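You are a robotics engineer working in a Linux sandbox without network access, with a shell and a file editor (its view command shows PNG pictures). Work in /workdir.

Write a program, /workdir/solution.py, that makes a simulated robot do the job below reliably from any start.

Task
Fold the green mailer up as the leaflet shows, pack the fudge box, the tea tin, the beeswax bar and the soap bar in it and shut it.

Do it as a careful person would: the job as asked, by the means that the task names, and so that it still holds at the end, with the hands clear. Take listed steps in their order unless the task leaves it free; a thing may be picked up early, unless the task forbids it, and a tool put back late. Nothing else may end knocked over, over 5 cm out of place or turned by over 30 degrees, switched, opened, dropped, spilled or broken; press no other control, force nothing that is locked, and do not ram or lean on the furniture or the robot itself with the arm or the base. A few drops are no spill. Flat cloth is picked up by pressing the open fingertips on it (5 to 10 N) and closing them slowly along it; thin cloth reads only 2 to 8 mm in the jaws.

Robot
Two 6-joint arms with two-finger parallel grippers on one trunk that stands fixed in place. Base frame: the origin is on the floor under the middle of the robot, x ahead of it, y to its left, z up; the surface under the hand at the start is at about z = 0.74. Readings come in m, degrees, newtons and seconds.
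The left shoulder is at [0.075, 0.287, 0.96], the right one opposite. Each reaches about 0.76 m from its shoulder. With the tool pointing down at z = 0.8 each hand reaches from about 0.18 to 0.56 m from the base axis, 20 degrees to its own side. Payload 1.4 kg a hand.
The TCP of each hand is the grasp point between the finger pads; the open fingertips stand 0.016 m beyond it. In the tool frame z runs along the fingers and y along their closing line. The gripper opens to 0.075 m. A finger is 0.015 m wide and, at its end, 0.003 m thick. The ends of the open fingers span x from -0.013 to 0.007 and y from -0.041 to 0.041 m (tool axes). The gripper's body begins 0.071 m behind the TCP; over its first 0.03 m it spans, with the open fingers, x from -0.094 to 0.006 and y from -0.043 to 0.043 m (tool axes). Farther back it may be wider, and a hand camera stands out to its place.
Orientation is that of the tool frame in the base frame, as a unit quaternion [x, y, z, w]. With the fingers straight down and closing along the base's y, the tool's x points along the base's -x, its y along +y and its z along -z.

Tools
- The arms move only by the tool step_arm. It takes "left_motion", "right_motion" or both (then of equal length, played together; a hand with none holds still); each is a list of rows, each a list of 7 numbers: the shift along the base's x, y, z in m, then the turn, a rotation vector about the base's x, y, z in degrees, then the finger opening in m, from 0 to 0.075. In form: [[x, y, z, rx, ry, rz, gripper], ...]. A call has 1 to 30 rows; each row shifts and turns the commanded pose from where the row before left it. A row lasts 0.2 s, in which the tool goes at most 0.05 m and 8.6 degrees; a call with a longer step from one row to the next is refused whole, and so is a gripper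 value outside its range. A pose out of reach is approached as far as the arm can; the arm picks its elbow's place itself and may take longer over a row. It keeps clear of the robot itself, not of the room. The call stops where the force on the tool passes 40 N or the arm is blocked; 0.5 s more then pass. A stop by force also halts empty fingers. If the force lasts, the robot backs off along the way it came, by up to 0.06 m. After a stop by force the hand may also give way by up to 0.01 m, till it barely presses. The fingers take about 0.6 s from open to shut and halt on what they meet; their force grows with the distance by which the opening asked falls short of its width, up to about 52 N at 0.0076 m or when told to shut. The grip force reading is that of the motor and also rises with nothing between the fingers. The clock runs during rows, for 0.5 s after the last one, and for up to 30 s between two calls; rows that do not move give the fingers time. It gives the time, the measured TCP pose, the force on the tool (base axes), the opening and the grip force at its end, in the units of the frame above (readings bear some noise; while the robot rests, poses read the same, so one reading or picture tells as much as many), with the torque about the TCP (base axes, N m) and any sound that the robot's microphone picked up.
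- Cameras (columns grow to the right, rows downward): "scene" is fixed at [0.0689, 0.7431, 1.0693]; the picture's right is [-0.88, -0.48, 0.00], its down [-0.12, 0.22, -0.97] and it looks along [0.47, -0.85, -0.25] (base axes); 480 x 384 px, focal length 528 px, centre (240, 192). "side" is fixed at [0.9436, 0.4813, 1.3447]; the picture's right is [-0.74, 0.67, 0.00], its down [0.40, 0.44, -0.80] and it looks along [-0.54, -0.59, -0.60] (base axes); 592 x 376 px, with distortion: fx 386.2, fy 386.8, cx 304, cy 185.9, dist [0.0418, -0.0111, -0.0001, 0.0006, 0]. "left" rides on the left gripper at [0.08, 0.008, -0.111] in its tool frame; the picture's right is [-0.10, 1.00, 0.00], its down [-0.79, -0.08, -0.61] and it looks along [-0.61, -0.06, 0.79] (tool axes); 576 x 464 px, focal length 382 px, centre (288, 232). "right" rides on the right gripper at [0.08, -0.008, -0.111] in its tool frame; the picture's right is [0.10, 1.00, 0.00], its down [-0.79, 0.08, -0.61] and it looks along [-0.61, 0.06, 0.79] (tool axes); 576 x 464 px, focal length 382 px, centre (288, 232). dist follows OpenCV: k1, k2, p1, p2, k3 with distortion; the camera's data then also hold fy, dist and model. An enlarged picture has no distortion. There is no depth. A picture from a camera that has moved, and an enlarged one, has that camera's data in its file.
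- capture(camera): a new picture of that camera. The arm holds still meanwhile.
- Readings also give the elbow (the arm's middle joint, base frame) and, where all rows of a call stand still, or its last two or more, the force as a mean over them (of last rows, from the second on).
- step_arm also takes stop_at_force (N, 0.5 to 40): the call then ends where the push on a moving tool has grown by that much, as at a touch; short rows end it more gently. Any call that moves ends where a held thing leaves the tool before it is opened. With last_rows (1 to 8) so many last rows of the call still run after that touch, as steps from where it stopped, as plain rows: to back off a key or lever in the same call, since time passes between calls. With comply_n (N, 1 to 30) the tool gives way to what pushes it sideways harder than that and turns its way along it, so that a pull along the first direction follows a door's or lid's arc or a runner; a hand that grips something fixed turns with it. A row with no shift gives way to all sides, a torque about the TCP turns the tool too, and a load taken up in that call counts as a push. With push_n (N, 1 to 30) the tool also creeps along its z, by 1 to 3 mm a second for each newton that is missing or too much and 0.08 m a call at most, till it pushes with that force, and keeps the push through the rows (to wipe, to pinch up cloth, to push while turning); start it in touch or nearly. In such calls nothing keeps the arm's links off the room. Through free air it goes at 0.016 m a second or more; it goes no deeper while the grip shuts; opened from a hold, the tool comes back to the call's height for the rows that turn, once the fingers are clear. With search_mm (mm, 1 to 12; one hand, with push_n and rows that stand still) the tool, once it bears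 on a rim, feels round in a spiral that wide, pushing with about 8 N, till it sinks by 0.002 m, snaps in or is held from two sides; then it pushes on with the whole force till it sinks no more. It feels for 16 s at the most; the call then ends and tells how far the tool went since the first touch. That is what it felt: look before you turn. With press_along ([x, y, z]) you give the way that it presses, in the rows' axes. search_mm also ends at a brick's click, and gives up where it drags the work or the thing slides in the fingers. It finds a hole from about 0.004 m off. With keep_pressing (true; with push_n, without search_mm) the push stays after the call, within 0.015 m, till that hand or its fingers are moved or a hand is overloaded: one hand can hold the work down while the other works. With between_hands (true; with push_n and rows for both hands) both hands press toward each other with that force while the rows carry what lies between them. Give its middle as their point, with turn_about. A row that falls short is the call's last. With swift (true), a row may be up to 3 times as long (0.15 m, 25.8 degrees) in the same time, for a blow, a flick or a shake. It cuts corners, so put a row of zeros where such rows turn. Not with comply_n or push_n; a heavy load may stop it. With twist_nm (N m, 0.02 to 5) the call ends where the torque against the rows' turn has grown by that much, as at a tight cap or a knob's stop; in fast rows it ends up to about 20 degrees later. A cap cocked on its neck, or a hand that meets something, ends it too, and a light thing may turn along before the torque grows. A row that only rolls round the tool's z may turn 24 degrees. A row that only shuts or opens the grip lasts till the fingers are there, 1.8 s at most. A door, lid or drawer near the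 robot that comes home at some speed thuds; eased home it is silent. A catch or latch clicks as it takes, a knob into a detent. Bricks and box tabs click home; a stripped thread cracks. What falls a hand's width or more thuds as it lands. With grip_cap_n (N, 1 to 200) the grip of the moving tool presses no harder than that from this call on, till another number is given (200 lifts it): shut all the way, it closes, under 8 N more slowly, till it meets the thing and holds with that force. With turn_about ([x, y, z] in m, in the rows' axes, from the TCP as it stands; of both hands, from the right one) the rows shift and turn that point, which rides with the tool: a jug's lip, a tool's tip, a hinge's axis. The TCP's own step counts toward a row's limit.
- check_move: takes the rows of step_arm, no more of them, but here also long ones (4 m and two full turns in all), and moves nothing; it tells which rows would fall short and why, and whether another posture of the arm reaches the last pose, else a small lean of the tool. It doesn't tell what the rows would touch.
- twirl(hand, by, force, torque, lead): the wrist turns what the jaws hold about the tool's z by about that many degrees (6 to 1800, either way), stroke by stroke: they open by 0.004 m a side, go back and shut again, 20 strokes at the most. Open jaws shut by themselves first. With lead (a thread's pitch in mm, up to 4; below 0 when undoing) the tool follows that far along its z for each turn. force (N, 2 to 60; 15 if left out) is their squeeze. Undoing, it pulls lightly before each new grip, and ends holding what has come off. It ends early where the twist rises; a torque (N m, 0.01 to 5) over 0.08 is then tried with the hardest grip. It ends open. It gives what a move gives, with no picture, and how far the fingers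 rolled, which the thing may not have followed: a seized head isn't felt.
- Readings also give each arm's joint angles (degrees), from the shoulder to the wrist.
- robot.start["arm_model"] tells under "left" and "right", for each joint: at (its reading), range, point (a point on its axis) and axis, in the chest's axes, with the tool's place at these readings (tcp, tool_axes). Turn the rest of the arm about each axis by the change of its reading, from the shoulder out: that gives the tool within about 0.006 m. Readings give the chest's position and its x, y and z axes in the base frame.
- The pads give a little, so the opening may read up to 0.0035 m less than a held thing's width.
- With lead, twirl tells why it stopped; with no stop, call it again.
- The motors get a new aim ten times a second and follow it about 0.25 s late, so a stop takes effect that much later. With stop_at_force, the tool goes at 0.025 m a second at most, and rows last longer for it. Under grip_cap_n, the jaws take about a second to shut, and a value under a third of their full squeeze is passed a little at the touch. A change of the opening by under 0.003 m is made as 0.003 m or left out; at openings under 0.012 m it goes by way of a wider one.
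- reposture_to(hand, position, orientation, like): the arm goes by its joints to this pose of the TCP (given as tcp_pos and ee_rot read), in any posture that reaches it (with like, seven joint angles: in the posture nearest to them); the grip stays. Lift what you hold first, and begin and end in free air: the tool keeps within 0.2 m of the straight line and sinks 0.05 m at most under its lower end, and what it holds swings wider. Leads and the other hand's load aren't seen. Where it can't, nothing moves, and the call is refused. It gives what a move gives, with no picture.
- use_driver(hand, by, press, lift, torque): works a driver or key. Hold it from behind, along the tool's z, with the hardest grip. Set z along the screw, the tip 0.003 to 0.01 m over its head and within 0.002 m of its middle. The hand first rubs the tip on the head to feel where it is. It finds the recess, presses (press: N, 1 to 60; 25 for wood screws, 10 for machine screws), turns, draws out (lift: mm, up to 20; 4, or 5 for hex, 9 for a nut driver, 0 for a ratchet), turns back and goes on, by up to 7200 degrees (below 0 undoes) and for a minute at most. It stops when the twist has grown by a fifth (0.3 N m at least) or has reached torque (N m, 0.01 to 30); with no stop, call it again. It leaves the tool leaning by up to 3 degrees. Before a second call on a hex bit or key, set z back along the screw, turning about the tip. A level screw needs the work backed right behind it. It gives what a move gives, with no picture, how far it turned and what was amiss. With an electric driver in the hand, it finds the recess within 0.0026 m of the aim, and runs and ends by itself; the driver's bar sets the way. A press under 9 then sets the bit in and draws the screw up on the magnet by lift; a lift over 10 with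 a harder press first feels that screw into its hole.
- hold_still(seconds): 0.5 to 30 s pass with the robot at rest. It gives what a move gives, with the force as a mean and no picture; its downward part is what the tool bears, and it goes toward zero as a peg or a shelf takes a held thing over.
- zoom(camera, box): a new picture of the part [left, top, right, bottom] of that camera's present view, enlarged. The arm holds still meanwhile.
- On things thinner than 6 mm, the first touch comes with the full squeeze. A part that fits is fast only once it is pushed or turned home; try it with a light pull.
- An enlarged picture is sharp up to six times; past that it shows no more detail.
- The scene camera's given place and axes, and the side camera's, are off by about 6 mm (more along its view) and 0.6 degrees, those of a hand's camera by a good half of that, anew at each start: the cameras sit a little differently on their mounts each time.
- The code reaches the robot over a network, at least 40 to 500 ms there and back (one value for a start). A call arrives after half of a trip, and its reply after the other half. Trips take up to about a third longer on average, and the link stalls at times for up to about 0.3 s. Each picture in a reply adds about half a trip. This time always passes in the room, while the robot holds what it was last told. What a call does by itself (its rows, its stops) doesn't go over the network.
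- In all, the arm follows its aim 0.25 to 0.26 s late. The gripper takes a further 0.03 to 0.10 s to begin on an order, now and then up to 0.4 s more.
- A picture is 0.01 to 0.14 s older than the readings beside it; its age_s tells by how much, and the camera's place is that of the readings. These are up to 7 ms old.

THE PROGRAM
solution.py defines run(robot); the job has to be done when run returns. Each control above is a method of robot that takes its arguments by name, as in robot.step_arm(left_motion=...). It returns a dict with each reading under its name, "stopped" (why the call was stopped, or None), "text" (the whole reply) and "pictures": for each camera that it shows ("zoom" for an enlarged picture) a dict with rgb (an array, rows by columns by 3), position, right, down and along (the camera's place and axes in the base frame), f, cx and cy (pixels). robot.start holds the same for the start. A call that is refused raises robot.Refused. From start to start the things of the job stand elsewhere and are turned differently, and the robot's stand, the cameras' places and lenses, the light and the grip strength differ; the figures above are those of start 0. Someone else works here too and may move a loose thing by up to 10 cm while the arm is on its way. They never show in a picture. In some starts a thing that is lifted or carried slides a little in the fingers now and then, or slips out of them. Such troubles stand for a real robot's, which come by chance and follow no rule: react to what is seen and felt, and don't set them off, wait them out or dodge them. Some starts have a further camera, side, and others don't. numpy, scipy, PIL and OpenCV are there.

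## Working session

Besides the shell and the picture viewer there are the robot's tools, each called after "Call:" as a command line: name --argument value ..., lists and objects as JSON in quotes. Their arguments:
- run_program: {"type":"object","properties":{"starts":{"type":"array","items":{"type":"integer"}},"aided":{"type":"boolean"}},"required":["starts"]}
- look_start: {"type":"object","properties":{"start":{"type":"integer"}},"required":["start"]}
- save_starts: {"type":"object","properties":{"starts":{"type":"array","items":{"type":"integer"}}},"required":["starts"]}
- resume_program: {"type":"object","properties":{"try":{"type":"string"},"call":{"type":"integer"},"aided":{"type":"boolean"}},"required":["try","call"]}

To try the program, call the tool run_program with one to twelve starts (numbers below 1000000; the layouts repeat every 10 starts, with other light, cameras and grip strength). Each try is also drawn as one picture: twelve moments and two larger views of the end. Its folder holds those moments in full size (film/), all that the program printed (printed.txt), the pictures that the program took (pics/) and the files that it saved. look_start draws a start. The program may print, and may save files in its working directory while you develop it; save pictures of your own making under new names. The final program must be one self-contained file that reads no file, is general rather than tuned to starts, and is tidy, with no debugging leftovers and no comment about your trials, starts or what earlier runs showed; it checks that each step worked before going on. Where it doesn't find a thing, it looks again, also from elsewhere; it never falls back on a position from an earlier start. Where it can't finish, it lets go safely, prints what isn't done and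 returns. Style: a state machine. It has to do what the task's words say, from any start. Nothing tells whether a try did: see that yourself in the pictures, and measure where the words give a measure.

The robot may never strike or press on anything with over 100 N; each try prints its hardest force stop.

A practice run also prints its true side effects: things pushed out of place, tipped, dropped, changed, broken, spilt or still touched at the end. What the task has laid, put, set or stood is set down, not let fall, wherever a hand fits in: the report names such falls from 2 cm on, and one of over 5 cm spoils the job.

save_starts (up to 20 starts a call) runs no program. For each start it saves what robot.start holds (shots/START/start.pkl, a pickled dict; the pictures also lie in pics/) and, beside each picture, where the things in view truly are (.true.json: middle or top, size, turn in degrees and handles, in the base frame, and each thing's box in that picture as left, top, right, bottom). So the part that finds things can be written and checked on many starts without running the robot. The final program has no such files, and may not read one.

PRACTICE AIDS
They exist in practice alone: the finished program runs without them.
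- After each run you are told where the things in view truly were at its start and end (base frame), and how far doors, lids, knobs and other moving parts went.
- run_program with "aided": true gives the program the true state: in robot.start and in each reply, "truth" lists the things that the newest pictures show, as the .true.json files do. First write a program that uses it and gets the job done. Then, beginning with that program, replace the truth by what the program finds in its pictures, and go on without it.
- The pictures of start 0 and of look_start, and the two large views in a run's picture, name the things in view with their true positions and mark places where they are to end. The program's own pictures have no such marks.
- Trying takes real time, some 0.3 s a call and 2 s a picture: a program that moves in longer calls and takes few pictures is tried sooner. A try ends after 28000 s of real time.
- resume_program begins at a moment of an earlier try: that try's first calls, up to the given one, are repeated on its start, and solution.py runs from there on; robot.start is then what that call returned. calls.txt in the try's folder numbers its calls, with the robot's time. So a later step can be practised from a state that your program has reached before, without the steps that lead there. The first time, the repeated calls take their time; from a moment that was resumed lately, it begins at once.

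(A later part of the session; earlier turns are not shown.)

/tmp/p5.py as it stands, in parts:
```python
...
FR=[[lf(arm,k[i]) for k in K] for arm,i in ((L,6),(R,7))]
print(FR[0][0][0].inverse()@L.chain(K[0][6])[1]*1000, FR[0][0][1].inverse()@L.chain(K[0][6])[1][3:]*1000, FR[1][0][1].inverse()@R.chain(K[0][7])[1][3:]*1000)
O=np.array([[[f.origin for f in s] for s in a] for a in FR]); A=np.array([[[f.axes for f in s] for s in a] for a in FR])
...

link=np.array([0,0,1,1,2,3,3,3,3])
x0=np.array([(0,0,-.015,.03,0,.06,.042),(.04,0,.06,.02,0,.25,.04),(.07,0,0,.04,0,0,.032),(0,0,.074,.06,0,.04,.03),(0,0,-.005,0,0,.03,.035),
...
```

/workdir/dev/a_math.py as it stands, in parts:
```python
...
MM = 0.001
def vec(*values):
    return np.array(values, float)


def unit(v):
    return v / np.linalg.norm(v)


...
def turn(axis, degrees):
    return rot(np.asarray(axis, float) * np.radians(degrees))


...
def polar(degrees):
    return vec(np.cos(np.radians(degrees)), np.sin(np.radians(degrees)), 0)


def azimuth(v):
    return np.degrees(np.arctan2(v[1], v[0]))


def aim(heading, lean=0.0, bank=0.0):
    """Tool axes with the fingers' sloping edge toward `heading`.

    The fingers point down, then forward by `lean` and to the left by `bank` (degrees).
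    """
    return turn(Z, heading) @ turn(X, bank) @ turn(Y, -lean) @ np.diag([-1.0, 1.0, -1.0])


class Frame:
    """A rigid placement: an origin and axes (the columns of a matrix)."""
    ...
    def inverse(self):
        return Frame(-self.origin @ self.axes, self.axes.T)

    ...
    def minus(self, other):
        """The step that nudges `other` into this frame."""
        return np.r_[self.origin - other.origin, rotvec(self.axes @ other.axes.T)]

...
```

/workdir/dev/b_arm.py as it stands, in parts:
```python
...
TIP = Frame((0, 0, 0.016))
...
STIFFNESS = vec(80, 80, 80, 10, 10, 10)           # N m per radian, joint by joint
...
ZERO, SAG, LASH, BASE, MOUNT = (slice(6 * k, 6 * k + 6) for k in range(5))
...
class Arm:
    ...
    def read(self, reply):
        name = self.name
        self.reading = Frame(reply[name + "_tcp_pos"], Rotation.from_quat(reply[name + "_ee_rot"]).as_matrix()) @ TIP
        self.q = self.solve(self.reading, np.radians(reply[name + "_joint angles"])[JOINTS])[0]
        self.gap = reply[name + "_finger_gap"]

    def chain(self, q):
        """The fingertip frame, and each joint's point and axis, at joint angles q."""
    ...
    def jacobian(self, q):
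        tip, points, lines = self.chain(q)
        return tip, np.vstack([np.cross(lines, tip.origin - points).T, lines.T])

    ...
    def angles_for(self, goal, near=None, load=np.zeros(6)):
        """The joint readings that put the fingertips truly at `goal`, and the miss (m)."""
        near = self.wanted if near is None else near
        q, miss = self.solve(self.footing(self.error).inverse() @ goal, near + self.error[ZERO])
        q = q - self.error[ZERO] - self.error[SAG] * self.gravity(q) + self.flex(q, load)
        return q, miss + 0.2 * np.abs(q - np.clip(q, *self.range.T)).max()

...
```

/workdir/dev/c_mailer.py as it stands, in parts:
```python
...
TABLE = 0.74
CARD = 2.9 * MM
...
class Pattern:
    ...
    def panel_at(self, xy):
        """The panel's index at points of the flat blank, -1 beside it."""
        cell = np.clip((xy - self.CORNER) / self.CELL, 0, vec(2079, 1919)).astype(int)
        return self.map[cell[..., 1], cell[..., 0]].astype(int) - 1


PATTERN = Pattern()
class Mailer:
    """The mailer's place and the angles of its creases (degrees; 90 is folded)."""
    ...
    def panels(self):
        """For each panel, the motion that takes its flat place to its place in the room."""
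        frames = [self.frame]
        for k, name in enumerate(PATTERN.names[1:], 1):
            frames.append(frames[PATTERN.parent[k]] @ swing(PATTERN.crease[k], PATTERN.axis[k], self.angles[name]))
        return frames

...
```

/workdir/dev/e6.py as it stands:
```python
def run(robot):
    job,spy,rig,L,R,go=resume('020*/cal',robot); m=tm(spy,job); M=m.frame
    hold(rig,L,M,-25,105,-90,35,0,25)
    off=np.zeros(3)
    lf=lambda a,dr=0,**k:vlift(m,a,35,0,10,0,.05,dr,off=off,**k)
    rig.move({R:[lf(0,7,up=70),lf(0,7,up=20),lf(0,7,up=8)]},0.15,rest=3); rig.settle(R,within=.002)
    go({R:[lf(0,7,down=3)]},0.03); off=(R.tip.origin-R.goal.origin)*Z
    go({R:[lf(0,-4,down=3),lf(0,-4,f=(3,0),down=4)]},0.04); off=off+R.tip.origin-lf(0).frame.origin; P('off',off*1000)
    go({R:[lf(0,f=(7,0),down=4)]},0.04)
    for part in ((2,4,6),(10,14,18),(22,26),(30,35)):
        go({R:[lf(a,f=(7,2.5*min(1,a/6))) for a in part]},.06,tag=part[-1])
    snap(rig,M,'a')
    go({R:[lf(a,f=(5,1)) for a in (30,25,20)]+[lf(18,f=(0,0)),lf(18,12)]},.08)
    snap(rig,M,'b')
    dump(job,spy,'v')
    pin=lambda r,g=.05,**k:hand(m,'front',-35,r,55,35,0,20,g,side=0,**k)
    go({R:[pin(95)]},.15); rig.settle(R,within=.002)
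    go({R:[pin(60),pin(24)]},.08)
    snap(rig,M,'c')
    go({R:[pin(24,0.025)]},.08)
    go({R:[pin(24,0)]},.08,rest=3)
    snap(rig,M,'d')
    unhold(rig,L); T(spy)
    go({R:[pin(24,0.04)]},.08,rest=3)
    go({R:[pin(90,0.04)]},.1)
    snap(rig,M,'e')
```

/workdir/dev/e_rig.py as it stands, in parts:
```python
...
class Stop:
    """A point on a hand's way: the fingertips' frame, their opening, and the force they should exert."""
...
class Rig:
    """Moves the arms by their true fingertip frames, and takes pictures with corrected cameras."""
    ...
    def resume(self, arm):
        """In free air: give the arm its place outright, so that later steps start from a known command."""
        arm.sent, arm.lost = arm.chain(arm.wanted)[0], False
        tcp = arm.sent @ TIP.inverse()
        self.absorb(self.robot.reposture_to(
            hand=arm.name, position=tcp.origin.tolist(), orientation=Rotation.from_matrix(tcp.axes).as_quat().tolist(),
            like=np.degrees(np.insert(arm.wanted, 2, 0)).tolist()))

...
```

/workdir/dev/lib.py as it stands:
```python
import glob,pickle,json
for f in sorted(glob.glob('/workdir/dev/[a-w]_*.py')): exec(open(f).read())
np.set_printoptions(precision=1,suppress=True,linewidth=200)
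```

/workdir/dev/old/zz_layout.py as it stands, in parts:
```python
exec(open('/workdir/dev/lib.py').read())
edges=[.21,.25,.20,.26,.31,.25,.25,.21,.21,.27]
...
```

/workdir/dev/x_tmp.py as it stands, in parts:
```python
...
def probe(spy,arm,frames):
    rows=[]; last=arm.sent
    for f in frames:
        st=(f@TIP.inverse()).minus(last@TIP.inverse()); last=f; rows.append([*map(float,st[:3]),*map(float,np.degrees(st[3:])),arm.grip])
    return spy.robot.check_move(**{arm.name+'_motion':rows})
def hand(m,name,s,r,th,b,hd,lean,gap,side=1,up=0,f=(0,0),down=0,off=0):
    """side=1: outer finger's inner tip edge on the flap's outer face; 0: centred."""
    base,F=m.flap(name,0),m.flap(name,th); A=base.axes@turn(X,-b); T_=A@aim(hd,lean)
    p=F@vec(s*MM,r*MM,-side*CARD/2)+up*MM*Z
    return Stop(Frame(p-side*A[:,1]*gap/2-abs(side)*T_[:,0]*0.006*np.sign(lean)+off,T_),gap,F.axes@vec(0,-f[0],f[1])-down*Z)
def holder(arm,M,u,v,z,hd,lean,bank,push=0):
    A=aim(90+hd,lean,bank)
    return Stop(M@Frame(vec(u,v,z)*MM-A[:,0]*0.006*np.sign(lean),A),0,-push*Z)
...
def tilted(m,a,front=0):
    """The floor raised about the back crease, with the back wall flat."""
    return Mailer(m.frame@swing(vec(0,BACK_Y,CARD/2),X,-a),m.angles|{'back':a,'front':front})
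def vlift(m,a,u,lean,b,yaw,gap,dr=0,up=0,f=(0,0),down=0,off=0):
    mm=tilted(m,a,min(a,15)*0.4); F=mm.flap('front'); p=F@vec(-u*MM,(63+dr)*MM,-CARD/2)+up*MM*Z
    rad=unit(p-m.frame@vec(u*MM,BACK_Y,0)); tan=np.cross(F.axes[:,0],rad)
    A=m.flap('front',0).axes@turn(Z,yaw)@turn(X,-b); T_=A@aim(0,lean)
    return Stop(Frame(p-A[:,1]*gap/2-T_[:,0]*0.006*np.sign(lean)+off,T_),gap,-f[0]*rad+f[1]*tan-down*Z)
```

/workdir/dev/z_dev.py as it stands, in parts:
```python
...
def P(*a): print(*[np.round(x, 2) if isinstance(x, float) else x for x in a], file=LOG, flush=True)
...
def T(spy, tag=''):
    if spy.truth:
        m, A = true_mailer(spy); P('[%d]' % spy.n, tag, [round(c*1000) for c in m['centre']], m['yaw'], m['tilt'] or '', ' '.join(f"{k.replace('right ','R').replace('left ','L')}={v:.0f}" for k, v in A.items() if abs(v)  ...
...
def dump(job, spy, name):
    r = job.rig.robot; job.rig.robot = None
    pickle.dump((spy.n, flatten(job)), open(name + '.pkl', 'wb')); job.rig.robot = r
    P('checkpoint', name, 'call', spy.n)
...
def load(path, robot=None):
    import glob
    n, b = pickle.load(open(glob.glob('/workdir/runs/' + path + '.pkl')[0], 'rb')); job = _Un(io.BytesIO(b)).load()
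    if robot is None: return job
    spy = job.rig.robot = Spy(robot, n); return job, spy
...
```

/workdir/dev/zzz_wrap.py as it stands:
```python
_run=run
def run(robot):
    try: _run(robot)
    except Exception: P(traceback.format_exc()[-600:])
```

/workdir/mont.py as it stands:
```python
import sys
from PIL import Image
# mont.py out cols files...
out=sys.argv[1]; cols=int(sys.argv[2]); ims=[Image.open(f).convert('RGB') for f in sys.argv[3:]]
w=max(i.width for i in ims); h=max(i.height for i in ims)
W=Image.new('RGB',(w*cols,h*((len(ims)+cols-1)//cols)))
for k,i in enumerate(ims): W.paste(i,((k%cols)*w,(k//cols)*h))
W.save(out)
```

```bash
cd /workdir/dev; cat > zz_check.py <<'EOF'
exec(open('/workdir/dev/lib.py').read()); exec(open('/workdir/dev/x_tmp.py').read())
class Rb: pass
_r=Rb(); _r.start=pickle.load(open('/workdir/shots/0/start.pkl','rb')); rig=Rig(_r); L,R=rig.left,rig.right
def _box(lo,hi,d=.006):
    g=np.stack(np.meshgrid(*[np.linspace(a,b,max(2,int((b-a)/d)+1)) for a,b in zip(lo,hi)]),-1).reshape(-1,3)
    return g[(np.isclose(g,lo)|np.isclose(g,hi)).any(1)]
def _cyl(x,r,z0,z1): return np.array([(x+r*np.cos(a),r*np.sin(a),z) for a in np.linspace(0,6.28,20) for z in np.arange(z0,z1,.008)])
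_parts={'rail':_box((-.096,-.05,-.106),(.008,.05,-.074)),'motor':_cyl(-.044,.028,-.16,-.106),
 'stalk':_box((-.016,-.004,-.131),(.075,.004,-.123)),'cam':_box((.072,-.024,-.149),(.108,.024,-.113))}
_zs=np.r_[0:.02:.002,.02:.09:.005]
import functools
@functools.lru_cache(None)
def fing(gap):
    back=np.interp(_zs,[0,.018,.046,.066,.088],[-.006,-.022,-.05,-.094,-.094]); th=np.interp(_zs,[0,.018,.046,.066,.088],[.0025,.006,.012,.022,.022])
    return np.array([(x,s*(gap/2+y),-z) for z,b,t in zip(_zs,back,th) for x in np.linspace(b,.006,int((.006-b)/.005)+2) for y in (0,t) for s in (1,-1)])
_g=np.stack(np.meshgrid(np.arange(-.25,.25,.002),np.arange(-.14,.32,.002)),-1).reshape(-1,2); _o=PATTERN.panel_at(_g)
_trees=[cKDTree(np.c_[_g[_o==k],np.full((_o==k).sum(),CARD/2)]) for k in range(len(PATTERN.names))]
_caps=np.array([(0,0,-18,43,0,69,46),(43,0,69,0,0,252,40),(73,0,-5,52,0,12,31),(0,0,66,70,0,21,27),(0,0,-7,0,0,24,35),(-74,-46,-88,-74,46,-88,23),(-12,-38,-88,-12,38,-88,19),(-46,0,-145,-46,0,-110,28),(85,0,-131,95,0,-131,22),(-30,0,-60,-5,0,-8,10)])*MM
_capn=['fore','fore2','j5','l4','wrist','railend','rail','motor','cam','fing']; _link=[0,0,1,1,2,3,3,3,3,3]
def joints(arm,stop):
    if not hasattr(stop,'q'):
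        reach=stop.frame.origin-arm.points[0]
        stop.q,miss=arm.angles_for(stop.frame,np.radians([-arm.side*azimuth(reach),40,80,50,90,0]))
        stop.slack=-50-1000*miss if miss>.0005 else np.degrees(min(np.abs(stop.q[:,None]-arm.range).min(),stop.q[2]-np.radians(50)))
    return stop.q
def caps(arm,q):
    tip,pts,lines=arm.chain(q); wc=tip@vec(-.0439,0,-.1824)
    y=lines[3]; z=unit(pts[2]-pts[3]); z=unit(z-y*(z@y)); F=Frame(pts[3],np.c_[np.cross(y,z),y,z])
    z=unit(np.cross(lines[3],lines[4])); z*=np.sign(z@(pts[3]-wc)); W=Frame(wc,np.c_[np.cross(y,z),y,z])
    z=-tip.axes[:,2]; x=lines[4]; fr=[F,W,Frame(wc,np.c_[x,np.cross(z,x),z]),tip]
    return np.array([fr[k]@c[:6].reshape(2,3) for k,c in zip(_link,_caps)])
def segdist(p1,q1,p2,q2):
    d1,d2,r=q1-p1,q2-p2,p1-p2; a=(d1*d1).sum(-1)+1e-12; e=(d2*d2).sum(-1)+1e-12; f=(d2*r).sum(-1); c=(d1*r).sum(-1); b=(d1*d2).sum(-1)
    s=np.clip((b*f-c*e)/(a*e-b*b+1e-15),0,1); t=np.clip((b*s+f)/e,0,1); s=np.clip((b*t-c)/a,0,1)
    return np.linalg.norm(p1+d1*s[...,None]-p2-d2*t[...,None],axis=-1)
def cq(arm,stop):
    q=joints(arm,stop); return q+arm.jacobian(q)[1].T@stop.load/STIFFNESS
def apart(arm,stop,other):
    """(guard distance on commanded poses, true distance) in mm"""
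    oa=L if arm is R else R; out=[]
    for f in (cq,joints):
        a,b=caps(arm,f(arm,stop)),caps(oa,f(oa,other)); d=segdist(a[:,None,0],a[:,None,1],b[None,:,0],b[None,:,1])-_caps[:,6,None]-_caps[:,6]
        if f is cq: d[5:,5:]=9
        i,j=np.unravel_index(d.argmin(),d.shape); out.append((round(d.min()*1000),_capn[i]+'/'+_capn[j]))
    return min(out)
def cloud(stop,gap=None,skip=0.0):
    gap=stop.grip if stop.grip is not None else gap or 0; f=fing(round(gap,3)); f=f[f[:,2]<=-skip]
    return {k:stop.frame@v for k,v in ({'finger':f}|_parts).items()}
def check(arm,stop,m,other=None,skip=0.0,lim=15,tag='',quiet=False,ignore=()):
    c=cloud(stop,skip=skip); near=[]; cp=caps(arm,joints(arm,stop))[:5]
    axis=np.concatenate([np.linspace(a,b,6) for a,b in cp])
    allp=np.vstack([*c.values(),axis]); names=np.r_[np.repeat(list(c),[len(v) for v in c.values()]),np.repeat(_capn[:5],6)]; rad=np.r_[np.zeros(len(allp)-30),np.repeat(_caps[:5,6],6)]
    for k,F in enumerate(m.panels()):
        if PATTERN.names[k] in ignore: continue
        loc=F.inverse()@allp; lo,hi=PATTERN.outlines[k].min(0),PATTERN.outlines[k].max(0)
        sel=np.nonzero((np.abs(loc[:,2])<rad+lim*MM+.003)&(loc[:,:2]>lo-lim*MM-rad[:,None]).all(1)&(loc[:,:2]<hi+lim*MM+rad[:,None]).all(1))[0]
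        if len(sel):
            d=(_trees[k].query(loc[sel])[0]-rad[sel])*1000-1.5
            if d.min()<lim: near.append((round(d.min()),PATTERN.names[k],str(names[sel[d.argmin()]])))
    body=(np.hypot(np.maximum(allp[:,0]-.162,0),np.maximum(allp[:,2]-.85,0))-rad).min()*1000
    table=(allp[:,2]-rad)[names!='finger'].min()*1000-740; sl=stop.slack
    q=cq(arm,stop); sl=min(sl,np.degrees(min((q-arm.range[:,0]).min(),(arm.range[:,1]-q).min()))) 
    od=apart(arm,stop,other) if other is not None else (99,'')
    if not quiet: print(f'{str(tag):10s} slack {sl:5.0f} body {body:4.0f} table {table:4.0f} other {od[0]:4.0f} {od[1]}',*[f'{d}:{p}/{n}' for d,p,n in sorted(near)])
    return sl,body,table,od[0],sorted(near)
M0=Frame((.39,0,TABLE),turn(Z,-90))
EOF
cat > /tmp/p3.py <<'EOF'
exec(open('/workdir/dev/zz_check.py').read())
M=Frame((.383,-.028,TABLE),turn(Z,-91)); m=Mailer(M)
for hu,hv,hd,hl,hb,p in ((-25,105,-90,35,0,25),(-40,105,-90,35,0,20),(-50,100,-90,35,-10,20),(-50,100,-90,45,-10,20),(-40,100,-60,40,-10,20)):
  H=holder(L,M,hu,hv,3,hd,hl,hb,p); check(L,H,tilted(m,36,6),skip=.02,tag='hold')
  for u,lean,b in ((35,0,10),(35,20,10),(50,20,10),(35,30,15)):
    print('   ',u,lean,b,[apart(R,vlift(m,a,u,lean,b,0,.05,f=(7,2.5)),H)[0] for a in (0,18,35)],end='')
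  print()
EOF
time python3 /tmp/p3.py
```

```text
hold       slack    22 body  235 table   37 other   99 
    35 0 10 [52, 27, 26]    35 20 10 [81, 69, 58]    50 20 10 [90, 80, 70]    35 30 15 [103, 94, 86]
hold       slack    25 body  240 table   37 other   99 
    35 0 10 [67, 38, 30]    35 20 10 [92, 82, 68]    50 20 10 [95, 93, 81]    35 30 15 [108, 107, 96]
hold       slack     9 body  221 table   32 other   99 
    35 0 10 [74, 50, 47]    35 20 10 [110, 105, 89]    50 20 10 [113, 114, 101]    35 30 15 [126, 128, 117]
hold       slack    19 body  232 table    6 other   99  13:back/finger
    35 0 10 [91, 69, 65]    35 20 10 [115, 115, 110]    50 20 10 [120, 120, 123]    35 30 15 [133, 136, 136]
hold       slack    41 body  224 table   20 other   99  -1:left inner/cam -1:left outer/cam 0:left top/cam 14:back/finger
    35 0 10 [61, 44, 39]    35 20 10 [86, 83, 78]    50 20 10 [97, 96, 92]    35 30 15 [111, 109, 105]
real	0m0.797s
user	0m0.778s
sys	0m0.131s
```

```bash
cd /workdir/dev; cat > /tmp/p3.py <<'EOF'
exec(open('/workdir/dev/zz_check.py').read())
job=load('020*/cal'); L,R=job.rig.left,job.rig.right
for a in (L,R): print(np.degrees(a.error[ZERO]),a.error[BASE][:3]*1000,np.degrees(a.error[BASE][3:]))
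M=job.mailer.frame; m=Mailer(M); print(M.origin*1000,M.yaw)
H=holder(L,M,-25,105,3,-90,35,0,25)
print([apart(R,vlift(m,a,35,0,10,0,.05,f=(7,2.5)),H) for a in (0,6,10,14,18,35)])
EOF
time python3 /tmp/p3.py
```

```text
Traceback (most recent call last):
  File "/tmp/p3.py", line 2, in <module>
    job=load('020*/cal'); L,R=job.rig.left,job.rig.right
        ^^^^
NameError: name 'load' is not defined. Did you mean: 'cloud'?

real	0m0.470s
user	0m0.593s
sys	0m0.048s
```

```bash
cd /workdir/dev; cat lib.py build.sh; sed -i 's#^job=load#import os; os.chdir("/tmp"); exec(open("/workdir/dev/z_dev.py").read()); job=load#' /tmp/p3.py; python3 /tmp/p3.py
```

```text
import glob,pickle,json
for f in sorted(glob.glob('/workdir/dev/[a-w]_*.py')): exec(open(f).read())
np.set_printoptions(precision=1,suppress=True,linewidth=200)
cd /workdir/dev; cat [a-y]_*.py z_dev.py "$@" zzz_wrap.py > ../solution.py
[ 0.2  0.3  0.4 -1.3  1.8 -2.3] [1.9 1.  4.1] [ 0.3 -0.7 -0.3]
[-0.1 -0.5  0.2  0.6 -1.  -2.9] [6.2 5.8 1.1] [-0.3 -0.5 -0.2]
[383.9 -23.1 740. ] -90.9788699506261
[(58, 'j5/fore2'), (48, 'j5/fore2'), (41, 'j5/fore2'), (36, 'j5/fore2'), (32, 'j5/fore2'), (30, 'j5/fore2')]
```

```bash
cd /workdir/dev; cat > /tmp/p6.py <<'EOF'
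exec(open('/workdir/dev/zz_check.py').read())
import collections,time
rng=np.random.default_rng(2); U=rng.uniform; out=[]; cnt=collections.Counter(); t0=time.time()
while len(out)<500 and time.time()-t0<150:
    fl=Stop(Frame((U(.33,.52),U(-.06,.14),U(.63,.8)),aim(U(-110,30),U(0,45),U(-35,35))),0)
    joints(L,fl)
    if fl.slack<6: continue
    for t in range(6):
        A=aim(U(-30,110),U(-10,40),U(-35,35)); near=vec(U(.27,.42),U(-.06,.1),U(.76,.95)); far=near+polar(U(-110,-70))*.2
        a,b=Stop(Frame(near,A),0),Stop(Frame(far,A),0); joints(R,a)
        if a.slack<6: continue
        joints(R,b)
        if b.slack<6 or far[0]<.26 or apart(R,a,fl)[0]>0 or apart(R,b,fl)[0]<60: continue
        for s in np.linspace(0,1,9):
            d,n=apart(R,Stop(Frame(far+(near-far)*s,A),0),fl)
            if d<15: break
        if 'fore2' in n or cnt[n]<15: cnt[n]+=1; out.append((fl.frame.origin,fl.frame.axes,far,near,A,0.,0.))
print(len(out),cnt); pickle.dump(out,open('/tmp/cand.pkl','wb'))
EOF
python3 /tmp/p6.py; cp /tmp/cand.pkl /workdir/dev/cand.pkl
cat > e7.py <<'EOF'
def run(robot):
    job,spy,rig,L,R,go=resume('020*/cal',robot); out=[]
    def rows(arm,frames,g):
        rr=[]; last=arm.sent
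        for f in frames:
            st=(f@TIP.inverse()).minus(last@TIP.inverse()); last=f; rr.append([*map(float,st[:3]),*map(float,np.degrees(st[3:])),g])
        return rr
    for o,a,far,near,A,gl,gr in pickle.load(open('/workdir/dev/cand.pkl','rb')):
        fl=Frame(o,a); side=Frame((far[0],-.36,far[2]),A)
        r=robot.check_move(left_motion=rows(L,[fl,fl,fl],gl),right_motion=rows(R,[side,Frame(far,A),Frame(near,A)],gr))
        out.append((o,a,far,near,A,gl,gr,r['text']))
    pickle.dump(out,open('probe.pkl','wb')); P(len(out))
EOF
sh build.sh e7.py
```

```text
500 Counter({'j5/fore2': 78, 'railend/fore2': 45, 'fing/j5': 15, 'railend/j5': 15, 'rail/j5': 15, 'railend/cam': 15, 'railend/fore': 15, 'j5/fore': 15, 'railend/l4': 15, 'railend/railend': 15, 'fing/railend': 15, 'railend/wrist': 15, 'rail/fore': 15, 'j5/j5': 15, 'cam/fore': 15, 'fing/l4': 15, 'rail/railend': 15, 'fing/fore': 15, 'j5/l4': 14, 'l4/fore2': 13, 'rail/l4': 12, 'cam/j5': 12, 'fing/cam': 11, 'l4/fore': 11, 'railend/rail': 10, 'j5/wrist': 8, 'fing/rail': 7, 'fore/fore2': 6, 'j5/railend': 5, 'railend/motor': 3, 'cam/railend': 3, 'rail/cam': 3, 'cam/fore2': 3, 'wrist/j5': 2, 'fing/wrist': 2, 'fore/j5': 2, 'l4/j5': 2, 'motor/cam': 1, 'cam/cam': 1, 'cam/rail': 1, 'fing/fing': 1, 'wrist/fore': 1, 'cam/l4': 1, 'fore/fore': 1, 'j5/cam': 1})
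```

Call:
resume_program --try "020_start0" --call 107

```text
start 0: the program ran to its end; ended at 212 s after 0 calls; force stops 0; side effects: none; picture: runs/033_start0/film.png
truly, at the start (base frame, m): green mailer middle [0.453, 0.0, 0.741], turned -147.0 degrees; fudge box middle [0.4, 0.282, 0.749], turned -10.0 degrees; green mailer inside top [0.455, -0.003, 0.743], turned -147.0 degrees; tea tin middle [0.587, 0.245, 0.749], turned 179.0 degrees; beeswax bar middle [0.386, -0.454, 0.748], turned -100.0 degrees; soap bar middle [0.293, -0.324, 0.749], turned 179.0 degrees; green mailer right back ear middle [0.393, -0.154, 0.741], turned to 0.0 degrees (shut 90.0, open 0.0); green mailer right lid wing middle [0.459, -0.23, 0.741], turned to 0.0 degrees (shut 90.0, open 0.0); green mailer right inner wall middle [0.278, -0.114, 0.741], turned to 0.0 degrees (shut 90.0, open 0.0); green mailer right wall top middle [0.306, -0.095, 0.741], turned to 0.0 degrees (shut 90.0, open 0.0); green mailer right front ear middle [0.287, 0.007, 0.741], turned to -0.0 degrees (shut 90.0, open 0.0); green mailer right outer wall middle [0.335, -0.076, 0.741], turned to 0.0 degrees (shut 90.0, open 0.0); green mailer front wall middle [0.399, 0.082, 0.741], turned to 0.0 degrees (shut 90.0, open 0.0); green mailer back wall middle [0.506, -0.082, 0.741], turned to -0.0 degrees (shut 90.0, open 0.0); green mailer lid middle [0.559, -0.162, 0.741], turned to 0.0 degrees (shut 90.0, open 0.0); green mailer tuck flap middle [0.61, -0.24, 0.741], turned to -0.0 degrees (shut 90.0, open 0.0)
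truly, at the end (base frame, m): green mailer middle [0.383, -0.028, 0.742], turned -91.0 degrees; fudge box middle [0.4, 0.282, 0.749], turned -10.0 degrees; green mailer inside top [0.387, -0.028, 0.743], turned -91.0 degrees; tea tin middle [0.587, 0.245, 0.749], turned 179.0 degrees; beeswax bar middle [0.386, -0.454, 0.748], turned -100.0 degrees; soap bar middle [0.289, -0.339, 0.749], turned 159.0 degrees; green mailer right inner wall middle [0.379, -0.237, 0.742], turned to 0.0 degrees (shut 90.0, open 0.0); green mailer right wall top middle [0.38, -0.203, 0.742], turned to 0.0 degrees (shut 90.0, open 0.0); green mailer left inner wall middle [0.387, 0.181, 0.742], turned to 0.0 degrees (shut 90.0, open 0.0); green mailer right front ear middle [0.284, -0.161, 0.742], turned to 0.0 degrees (shut 90.0, open 0.0); green mailer right outer wall middle [0.381, -0.168, 0.742], turned to 0.0 degrees (shut 90.0, open 0.0); green mailer left wall top middle [0.386, 0.147, 0.742], turned to -0.0 degrees (shut 90.0, open 0.0); green mailer left front ear middle [0.289, 0.108, 0.742], turned to 0.1 degrees (shut 90.0, open 0.0); green mailer left outer wall middle [0.385, 0.112, 0.742], turned to 0.0 degrees (shut 90.0, open 0.0); green mailer right back ear middle [0.477, -0.164, 0.742], turned to 1.4 degrees (shut 90.0, open 0.0); green mailer left back ear middle [0.482, 0.105, 0.742], turned to 0.0 degrees (shut 90.0, open 0.0)
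truly, parts that move: green mailer right back ear turns from 90 (shut) to 0 (open) degrees: 0 at the start, 0 to 1.4 on the way, 1.4 at the end; green mailer right lid wing turns from 90 (shut) to 0 (open) degrees: 0 at the start, 0 to 0 on the way, 0 at the end; green mailer right inner wall turns from 90 (shut) to 0 (open) degrees: 0 at the start, 0 to 0 on the way, 0 at the end; green mailer right wall top turns from 90 (shut) to 0 (open) degrees: 0 at the start, 0 to 0 on the way, 0 at the end; green mailer right front ear turns from 90 (shut) to 0 (open) degrees: -0 at the start, -0 to -0 on the way, 0 at the end; green mailer right outer wall turns from 90 (shut) to 0 (open) degrees: 0 at the start, 0 to 0 on the way, 0 at the end; green mailer front wall turns from 90 (shut) to 0 (open) degrees: 0 at the start, 0 to 0 on the way, 0 at the end; green mailer back wall turns from 90 (shut) to 0 (open) degrees: -0 at the start, -0 to -0 on the way, -0 at the end
```

```bash
cd /workdir/dev; cat > /tmp/p7.py <<'EOF'
exec(open('/workdir/dev/zz_check.py').read())
import re,collections
K=pickle.load(open('/tmp/bound.pkl','rb'))[:548]; res=collections.defaultdict(list); kinds=collections.Counter()
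for o,a,far,near,A,gl,gr,t in pickle.load(open('/workdir/runs/033_start0/probe.pkl','rb')):
    kinds[re.sub(r'[\d.]+ (m|deg)','',t)[:90]]+=1
    m=re.fullmatch(r"right hand would fall short: row 3 \(row 3: the arm would meet the other arm; short by ([\d.]+) m and 0.0 degrees.*\)",t)
    if m and '\n' not in t:
        l,r=Stop(Frame(o,a),0),Stop(Frame(near+unit(far-near)*float(m[1]),A),0); d,n=apart(R,r,l); res[n].append(d)
        K.append((o,a,r.frame.origin,A,0,0,l.q,r.q,0))
print(kinds.most_common(4))
for k,v in sorted(res.items(),key=lambda x:-len(x[1]))[:10]: print(k,len(v),np.percentile(v,[0,10,50,90,100]))
pickle.dump(K,open('/tmp/bound.pkl','wb'))
EOF
python3 /tmp/p7.py
```

```text
Traceback (most recent call last):
  File "/tmp/p7.py", line 4, in <module>
    for o,a,far,near,A,gl,gr,t in pickle.load(open('/workdir/runs/033_start0/probe.pkl','rb')):
                                              ~~~~^^^^^^^^^^^^^^^^^^^^^^^^^^^^^^^^^^^^^^^^^^^
FileNotFoundError: [Errno 2] No such file or directory: '/workdir/runs/033_start0/probe.pkl'
```

Call:
resume_program --try "020_start0" --call 107 --aided true

```text
start 0: the program ran to its end; ended at 394 s after 500 calls; force stops 0; side effects: none; picture: runs/034_start0/film.png
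truly, at the start (base frame, m): green mailer middle [0.453, 0.0, 0.741], turned -147.0 degrees; fudge box middle [0.4, 0.282, 0.749], turned -10.0 degrees; green mailer inside top [0.455, -0.003, 0.743], turned -147.0 degrees; tea tin middle [0.587, 0.245, 0.749], turned 179.0 degrees; beeswax bar middle [0.386, -0.454, 0.748], turned -100.0 degrees; soap bar middle [0.293, -0.324, 0.749], turned 179.0 degrees; green mailer right back ear middle [0.393, -0.154, 0.741], turned to 0.0 degrees (shut 90.0, open 0.0); green mailer right lid wing middle [0.459, -0.23, 0.741], turned to 0.0 degrees (shut 90.0, open 0.0); green mailer right inner wall middle [0.278, -0.114, 0.741], turned to 0.0 degrees (shut 90.0, open 0.0); green mailer right wall top middle [0.306, -0.095, 0.741], turned to 0.0 degrees (shut 90.0, open 0.0); green mailer right front ear middle [0.287, 0.007, 0.741], turned to -0.0 degrees (shut 90.0, open 0.0); green mailer right outer wall middle [0.335, -0.076, 0.741], turned to 0.0 degrees (shut 90.0, open 0.0); green mailer front wall middle [0.399, 0.082, 0.741], turned to 0.0 degrees (shut 90.0, open 0.0); green mailer back wall middle [0.506, -0.082, 0.741], turned to -0.0 degrees (shut 90.0, open 0.0); green mailer lid middle [0.559, -0.162, 0.741], turned to 0.0 degrees (shut 90.0, open 0.0); green mailer tuck flap middle [0.61, -0.24, 0.741], turned to -0.0 degrees (shut 90.0, open 0.0)
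truly, at the end (base frame, m): green mailer middle [0.383, -0.028, 0.742], turned -91.0 degrees; fudge box middle [0.4, 0.282, 0.749], turned -10.0 degrees; green mailer inside top [0.387, -0.028, 0.743], turned -91.0 degrees; tea tin middle [0.587, 0.245, 0.749], turned 179.0 degrees; beeswax bar middle [0.386, -0.454, 0.748], turned -100.0 degrees; soap bar middle [0.289, -0.339, 0.749], turned 159.0 degrees; green mailer right inner wall middle [0.379, -0.237, 0.742], turned to 0.0 degrees (shut 90.0, open 0.0); green mailer right wall top middle [0.38, -0.203, 0.742], turned to 0.0 degrees (shut 90.0, open 0.0); green mailer left inner wall middle [0.387, 0.181, 0.742], turned to 0.0 degrees (shut 90.0, open 0.0); green mailer right front ear middle [0.284, -0.161, 0.742], turned to 0.0 degrees (shut 90.0, open 0.0); green mailer right outer wall middle [0.381, -0.168, 0.742], turned to 0.0 degrees (shut 90.0, open 0.0); green mailer left wall top middle [0.386, 0.147, 0.742], turned to -0.0 degrees (shut 90.0, open 0.0); green mailer left front ear middle [0.289, 0.108, 0.742], turned to 0.1 degrees (shut 90.0, open 0.0); green mailer left outer wall middle [0.385, 0.112, 0.742], turned to 0.0 degrees (shut 90.0, open 0.0); green mailer right back ear middle [0.477, -0.164, 0.742], turned to 1.4 degrees (shut 90.0, open 0.0); green mailer left back ear middle [0.482, 0.105, 0.742], turned to 0.0 degrees (shut 90.0, open 0.0)
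truly, parts that move: green mailer right back ear turns from 90 (shut) to 0 (open) degrees: 0 at the start, 0 to 1.4 on the way, 1.4 at the end; green mailer right lid wing turns from 90 (shut) to 0 (open) degrees: 0 at the start, 0 to 0 on the way, 0 at the end; green mailer right inner wall turns from 90 (shut) to 0 (open) degrees: 0 at the start, 0 to 0 on the way, 0 at the end; green mailer right wall top turns from 90 (shut) to 0 (open) degrees: 0 at the start, 0 to 0 on the way, 0 at the end; green mailer right front ear turns from 90 (shut) to 0 (open) degrees: -0 at the start, -0 to -0 on the way, 0 at the end; green mailer right outer wall turns from 90 (shut) to 0 (open) degrees: 0 at the start, 0 to 0 on the way, 0 at the end; green mailer front wall turns from 90 (shut) to 0 (open) degrees: 0 at the start, 0 to 0 on the way, 0 at the end; green mailer back wall turns from 90 (shut) to 0 (open) degrees: -0 at the start, -0 to -0 on the way, -0 at the end
```

```bash
sed -i s/033_/034_/ /tmp/p7.py; python3 /tmp/p7.py
```

```text
[('right hand would fall short: row 3 (row 3: the arm would meet the other arm; short by  and', 402), ('every row is in reach', 48), ('right hand would fall short: row 1, 3 (row 1: joint 6 at its end (1 is at the shoulder); s', 14), ("right hand would fall short: row 1, 2, 3 (row 1: the arm would meet the robot's body; shor", 9)]
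j5/fore2 67 [-13.   -8.4  17.   44.   56. ]
railend/fore2 33 [-6.   1.  17.  40.4 49. ]
railend/fore 24 [-13.  -10.1   6.   28.2  43. ]
railend/j5 20 [-13.  -10.1   1.    9.   13. ]
j5/fore 17 [-21.  -18.   -5.    1.4   4. ]
rail/j5 16 [-3.  -0.5 11.  26.5 37. ]
fing/j5 16 [-10.   -4.5  27.5  33.5  37. ]
railend/l4 15 [ 0.   2.4  5.  21.2 33. ]
j5/l4 14 [-6.  -4.   0.5  3.7  4. ]
l4/fore2 13 [-6.  -4.8  1.  11.8 24. ]
```

```bash
cd /workdir/dev; python3 - <<'EOF'
s=open('/tmp/p4.py').read()
s=s[:s.index('link=np.array')].replace('print(FR','0 and print(FR')+'''
link=np.array([0,0,0,1,1,2,3,3,3,3,3]); NH=6
x0=np.array([(0,0,-18,43,0,69,46),(43,0,69,55,0,150,44),(55,0,150,50,0,252,44),(73,0,-5,52,0,12,31),(0,0,66,70,0,21,27),(0,0,-7,0,0,24,35),(-74,-46,-88,-74,46,-88,23),(-12,-38,-88,-12,38,-88,19),(-46,0,-145,-46,0,-110,28),(85,0,-131,95,0,-131,15),(-50,0,-66,-5,0,-8,15)])*MM
n=len(link)
def dist(x,full=False):
    x=x.reshape(-1,7); P_=[O[s][:,link]+np.einsum('nkij,kj->nki',A[s][:,link],x[:,e:e+3]) for s in (0,1) for e in (0,3)]
    d=segdist(P_[0][:,:,None],P_[1][:,:,None],P_[2][:,None],P_[3][:,None])-x[:,6][:,None]-x[:,6]
    d[:,NH:,NH:]=9
    return d if full else d.min((1,2))
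x=x0.ravel()
for sc in (.015,.005): r=least_squares(lambda x:np.r_[dist(x),(x-x0.ravel())*.15],x,loss='cauchy',f_scale=sc,max_nfev=25); x=r.x
print(r.cost,np.percentile(dist(x),[0,2,10,25,50,75,90,98,100])*1000); print(np.round(x.reshape(-1,7)*1000).astype(int).tolist())
d=dist(x,True).reshape(len(K),-1); c=np.bincount(d.argmin(1),minlength=n*n).reshape(n,n); print((c+c.T).sum(0))
'''
open('/tmp/p5.py','w').write(s)
EOF
time python3 /tmp/p5.py
```

```text
0.00384322685914572 [-12.  -8.  -4.  -2.   0.   2.   4.   8.  21.]
[[-1, -3, -13, 9, 4, 28, 45], [23, 3, 73, 42, -3, 153, 32], [-2, 16, 193, 45, -31, 211, 52], [74, -1, -6, 57, -1, 12, 30], [-22, 4, 43, 72, 0, 19, 29], [3, 1, -9, -5, 4, 15, 32], [-82, -53, -81, -83, 53, -80, 16], [-29, -58, -52, -9, 47, -73, 21], [-51, 5, -148, -50, -4, -110, 25], [27, -2, -139, 96, 0, -141, 6], [-53, 55, -82, 1, 32, -8, 13]]
[187  40 100 750 279 142 189  53  19  68  73]
real	0m49.012s
user	0m42.963s
sys	0m10.391s
```

```bash
cd /workdir/dev; python3 - <<'EOF'
s=open('zz_check.py').read()
a=s.index('_caps=np.array'); b=s.index('def joints')
s=s[:a]+'''_caps=np.array([(-1,-3,-13,9,4,28,45),(23,3,73,42,-3,153,33),(-2,0,193,40,0,215,54),(74,-1,-6,57,-1,12,30),(-22,4,43,72,0,19,29),(3,1,-9,-5,4,15,33),(-82,-50,-85,-82,50,-85,17),(-12,-42,-85,-12,42,-85,19),(-48,0,-148,-48,0,-110,27),(85,0,-131,95,0,-131,22),(-45,10,-66,-2,2,-10,12),(-45,-10,-66,-2,-2,-10,12)])*MM
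_capn=['fore','fore2','fore3','j5','l4','wrist','railend','rail','motor','cam','fing','fing']; _link=[0,0,0,1,1,2,3,3,3,3,3,3]; NH=6
'''+s[b:]
s=s.replace("def caps(arm,q):","def caps(arm,q,gap=0):").replace("    return np.array([fr[k]@c[:6].reshape(2,3) for k,c in zip(_link,_caps)])","    out=np.array([fr[k]@c[:6].reshape(2,3) for k,c in zip(_link,_caps)]); out[-2]+=tip.axes[:,1]*gap/2; out[-1]-=tip.axes[:,1]*gap/2\n    return out")
s=s.replace("caps(arm,f(arm,stop)),caps(oa,f(oa,other))","caps(arm,f(arm,stop),stop.grip or 0),caps(oa,f(oa,other),other.grip or 0)").replace("d[5:,5:]","d[NH:,NH:]").replace("[:5]","[:NH]").replace("[:5,6]","[:NH,6]").replace("len(allp)-30","len(allp)-6*NH")
open('zz_check.py','w').write(s)
EOF
cat > /tmp/p3.py <<'EOF'
exec(open('/workdir/dev/zz_check.py').read())
M=Frame((.383,-.028,TABLE),turn(Z,-91)); m=Mailer(M)
for hu,hv,hd,hl,hb,p in ((-25,105,-90,35,0,25),(-40,105,-90,35,-5,22),(-50,100,-90,35,0,22),(-60,100,-90,35,0,22)):
  H=holder(L,M,hu,hv,3,hd,hl,hb,p); check(L,H,tilted(m,36,6),skip=.02,tag='hold')
  for u,lean,b in ((35,0,10),(60,0,10),(50,10,10),(60,10,12)):
    print('   ',u,lean,b,[apart(R,vlift(m,a,u,lean,b,0,.05,f=(7,2.5)),H)[0] for a in (0,18,35)],end='')
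  print()
  for r in (95,60,24): check(R,hand(m,'front',-45,r,55,35,0,20,.05,side=0),tilted(m,17),H,skip=.02)
EOF
time python3 /tmp/p3.py
```

```text
hold       slack    22 body  219 table   37 other   99 
    35 0 10 [39, 21, 21]    60 0 10 [61, 47, 47]    50 10 10 [74, 65, 63]    60 10 12 [84, 76, 74]
           slack    23 body   13 table  105 other  139 fing/railend
           slack    22 body   14 table   77 other  127 fing/railend 13:front/finger
           slack    23 body   24 table   47 other  119 fing/railend 4:front/finger 11:floor/finger
hold       slack    16 body  219 table   35 other   99 
    35 0 10 [48, 31, 30]    60 0 10 [70, 56, 57]    50 10 10 [82, 75, 77]    60 10 12 [92, 86, 87]
           slack    23 body   13 table  105 other  151 railend/fore3
           slack    22 body   14 table   77 other  142 fing/railend 13:front/finger
           slack    23 body   24 table   47 other  134 railend/railend 4:front/finger 11:floor/finger
hold       slack    28 body  225 table   37 other   99 
    35 0 10 [60, 40, 36]    60 0 10 [82, 65, 62]    50 10 10 [90, 81, 76]    60 10 12 [94, 92, 87]
           slack    23 body   13 table  105 other  143 fing/railend
           slack    22 body   14 table   77 other  132 fing/railend 13:front/finger
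           slack    23 body   24 table   47 other  120 railend/railend 4:front/finger 11:floor/finger
hold       slack    30 body  227 table   37 other   99 
    35 0 10 [67, 47, 43]    60 0 10 [89, 71, 68]    50 10 10 [90, 88, 83]    60 10 12 [96, 97, 94]
           slack    23 body   13 table  105 other  148 fing/railend
           slack    22 body   14 table   77 other  136 fing/railend 13:front/finger
           slack    23 body   24 table   47 other  122 railend/railend 4:front/finger 11:floor/finger
real	0m0.772s
user	0m0.846s
sys	0m0.071s
```

```bash
cd /workdir/dev; sed -i 's/hold(rig,L,M,-25,105,-90,35,0,25)/hold(rig,L,M,-45,102,-90,35,0,23)/; s/vlift(m,a,35,0,10/vlift(m,a,55,0,10/; s/front.,-35,r,55,35/front'"'"',-45,r,55,32/; s/pin(95)/pin(85)/; s/pin(90,/pin(80,/' e6.py; sh build.sh e6.py
```

```text
(no output)
```

Call:
resume_program --try "020_start0" --call 107 --aided true

```text
start 0: the program ran to its end; ended at 266 s after 34 calls; force stops 0; side effects: none; picture: runs/035_start0/film.png
truly, at the start (base frame, m): green mailer middle [0.453, 0.0, 0.741], turned -147.0 degrees; fudge box middle [0.4, 0.282, 0.749], turned -10.0 degrees; green mailer inside top [0.455, -0.003, 0.743], turned -147.0 degrees; tea tin middle [0.587, 0.245, 0.749], turned 179.0 degrees; beeswax bar middle [0.386, -0.454, 0.748], turned -100.0 degrees; soap bar middle [0.293, -0.324, 0.749], turned 179.0 degrees; green mailer right back ear middle [0.393, -0.154, 0.741], turned to 0.0 degrees (shut 90.0, open 0.0); green mailer right lid wing middle [0.459, -0.23, 0.741], turned to 0.0 degrees (shut 90.0, open 0.0); green mailer right inner wall middle [0.278, -0.114, 0.741], turned to 0.0 degrees (shut 90.0, open 0.0); green mailer right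 wall top middle [0.306, -0.095, 0.741], turned to 0.0 degrees (shut 90.0, open 0.0); green mailer right front ear middle [0.287, 0.007, 0.741], turned to -0.0 degrees (shut 90.0, open 0.0); green mailer right outer wall middle [0.335, -0.076, 0.741], turned to 0.0 degrees (shut 90.0, open 0.0); green mailer front wall middle [0.399, 0.082, 0.741], turned to 0.0 degrees (shut 90.0, open 0.0); green mailer back wall middle [0.506, -0.082, 0.741], turned to -0.0 degrees (shut 90.0, open 0.0); green mailer lid middle [0.559, -0.162, 0.741], turned to 0.0 degrees (shut 90.0, open 0.0); green mailer tuck flap middle [0.61, -0.24, 0.741], turned to -0.0 degrees (shut 90.0, open 0.0)
truly, at the end (base frame, m): green mailer middle [0.384, -0.029, 0.742], turned -91.0 degrees; fudge box middle [0.4, 0.282, 0.749], turned -10.0 degrees; green mailer inside top [0.388, -0.029, 0.743], turned -91.0 degrees; tea tin middle [0.587, 0.245, 0.749], turned 179.0 degrees; beeswax bar middle [0.386, -0.454, 0.748], turned -100.0 degrees; soap bar middle [0.289, -0.339, 0.749], turned 159.0 degrees; green mailer back wall middle [0.482, -0.03, 0.742], turned to 0.1 degrees (shut 90.0, open 0.0); green mailer front wall middle [0.286, -0.028, 0.742], turned to -0.0 degrees (shut 90.0, open 0.0); green mailer left back ear middle [0.482, 0.105, 0.742], turned to 0.1 degrees (shut 90.0, open 0.0); green mailer right front ear middle [0.285, -0.162, 0.742], turned to 0.1 degrees (shut 90.0, open 0.0); green mailer lid middle [0.578, -0.031, 0.742], turned to 0.1 degrees (shut 90.0, open 0.0); green mailer left lid wing middle [0.581, 0.089, 0.742], turned to 0.1 degrees (shut 90.0, open 0.0); green mailer left outer wall middle [0.385, 0.111, 0.742], turned to 0.1 degrees (shut 90.0, open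 0.0); green mailer right outer wall middle [0.382, -0.169, 0.742], turned to 0.1 degrees (shut 90.0, open 0.0); green mailer left wall top middle [0.386, 0.146, 0.742], turned to -0.0 degrees (shut 90.0, open 0.0); green mailer right wall top middle [0.381, -0.204, 0.742], turned to -0.0 degrees (shut 90.0, open 0.0)
truly, parts that move: green mailer right back ear turns from 90 (shut) to 0 (open) degrees: 0 at the start, 0 to 1.4 on the way, 1.3 at the end; green mailer right lid wing turns from 90 (shut) to 0 (open) degrees: 0 at the start, 0 to 0 on the way, 0 at the end; green mailer right inner wall turns from 90 (shut) to 0 (open) degrees: 0 at the start, 0 to 0 on the way, 0 at the end; green mailer right wall top turns from 90 (shut) to 0 (open) degrees: 0 at the start, 0 to 0 on the way, -0 at the end; green mailer right front ear turns from 90 (shut) to 0 (open) degrees: -0 at the start, -0.2 to 0.1 on the way, 0.1 at the end; green mailer right outer wall turns from 90 (shut) to 0 (open) degrees: 0 at the start, 0 to 1 on the way, 0.1 at the end; green mailer front wall turns from 90 (shut) to 0 (open) degrees: 0 at the start, 0 to 2.1 on the way, -0 at the end; green mailer back wall turns from 90 (shut) to 0 (open) degrees: -0 at the start, -0 to 6.8 on the way, 0.1 at the end
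```

```bash
/workdir/log; cd /workdir/runs/035*; python3 /workdir/mont.py /tmp/m.png 3 s_[a-e]_scene.png s_e_side.png
```

```text
/workdir/runs/035_start0
[114]  r at [  55.5 -114.     6.9] miss [ 0.4 -2.1  2.6] r1 g50.0 F [-1.6  1.8 -9.2] P [ 0.1  1.  -5. ] [383, -28, 742] -91.0  
[115]  r at [  57.  -113.     6.4] miss [  1.9 -12.1  -0.5] r3 g50.4 F [-0.9  5.8 -6.2] P [ 0.   5.3 -5.5] [383, -28, 742] -91.0  
off [-8.2 -1.8  2.1]
[116]  r at [  57.  -107.3    7.6] miss [0.  5.7 1.1] r1 g50.4 F [3.4 0.5 0.3] P [-0.1  6.1 -3.9] [383, -28, 742] -91.0  
[117] 6 r at [  58.7 -106.6   32.6] miss [1.6 6.4 3. ] r2 g50.6 F [-0.1  5.7  4. ] P [-0.4  6.2  0.5] [384, -28, 749] -91.0 7 back=7 front=2
[118] 18 r at [ 46.6 -70.7  82.6] miss [-9.5 31.   9.4] r7 g50.0 F [-0.6 -0.   3.2] P [-0.2  1.4 -0.1] [383, -29, 743] -91.0 1 
[119] 26 r at [ 42.6 -52.4 110.8] miss [-13.5  38.4  12.5] r9 g50.0 F [0.5 0.1 2.4] P [ 0.1  0.3 -1.4] [383, -29, 743] -91.0 1 
[120] 35 r at [ 43.3 -36.6 136. ] miss [-12.7  37.8  11.6] r9 g50.0 F [-0.5  0.9  1.8] P [ 0.   0.  -2.3] [383, -29, 743] -91.0 1 
[123]  r at [  55.9 -107.9   79.6] miss [-0.2  4.8  1.5] r0 g50.0 F [ 2.2 -2.1  0.4] P [ 0.  -0.1 -0.8] [383, -29, 743] -91.0 1 
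checkpoint v call 125
[126]  r at [  41.3 -112.9   74.2] miss [-2.8  2.4  3.2] r1 g50.0 F [ 1.8 -1.6  0.4] P [-0.5  1.7 -2.1] [383, -29, 743] -91.0 1 
[129]  r at [ 42.6 -81.4  22.3] miss [-1.5 -1.1  1.2] r0 g50.0 F [-2.4  2.7 -4.9] P [-0.7  1.4 -1.8] [383, -29, 742] -91.0  
[132]  r at [ 41.9 -80.3  21.2] miss [-2.2  0.1  0.1] r0 g25.0 F [-0.4  1.7 -1.4] P [ 0.4 -1.3  1.5] [383, -29, 742] -91.0  
[133]  r at [ 41.6 -80.1  21.3] miss [-2.5  0.3  0.3] r0 g0.0 F [-1.1  1.6 -1.1] P [ 0.4 -1.3  1.6] [383, -29, 742] -91.0  
[137]  [384, -29, 742] -91.0  
[138]  r at [ 41.4 -80.6  21.4] miss [-2.8  0.8  0.3] r0 g39.9 F [-0.7  1.1 -1.3] P [ 0.6 -1.7  2.2] [384, -29, 742] -91.0  
[139]  r at [  41.3 -111.5   68.6] miss [-2.9  2.   1.7] r1 g39.9 F [ 2.5 -2.   2.5] P [-0.  -0.1 -0.6] [384, -29, 742] -91.0  
```

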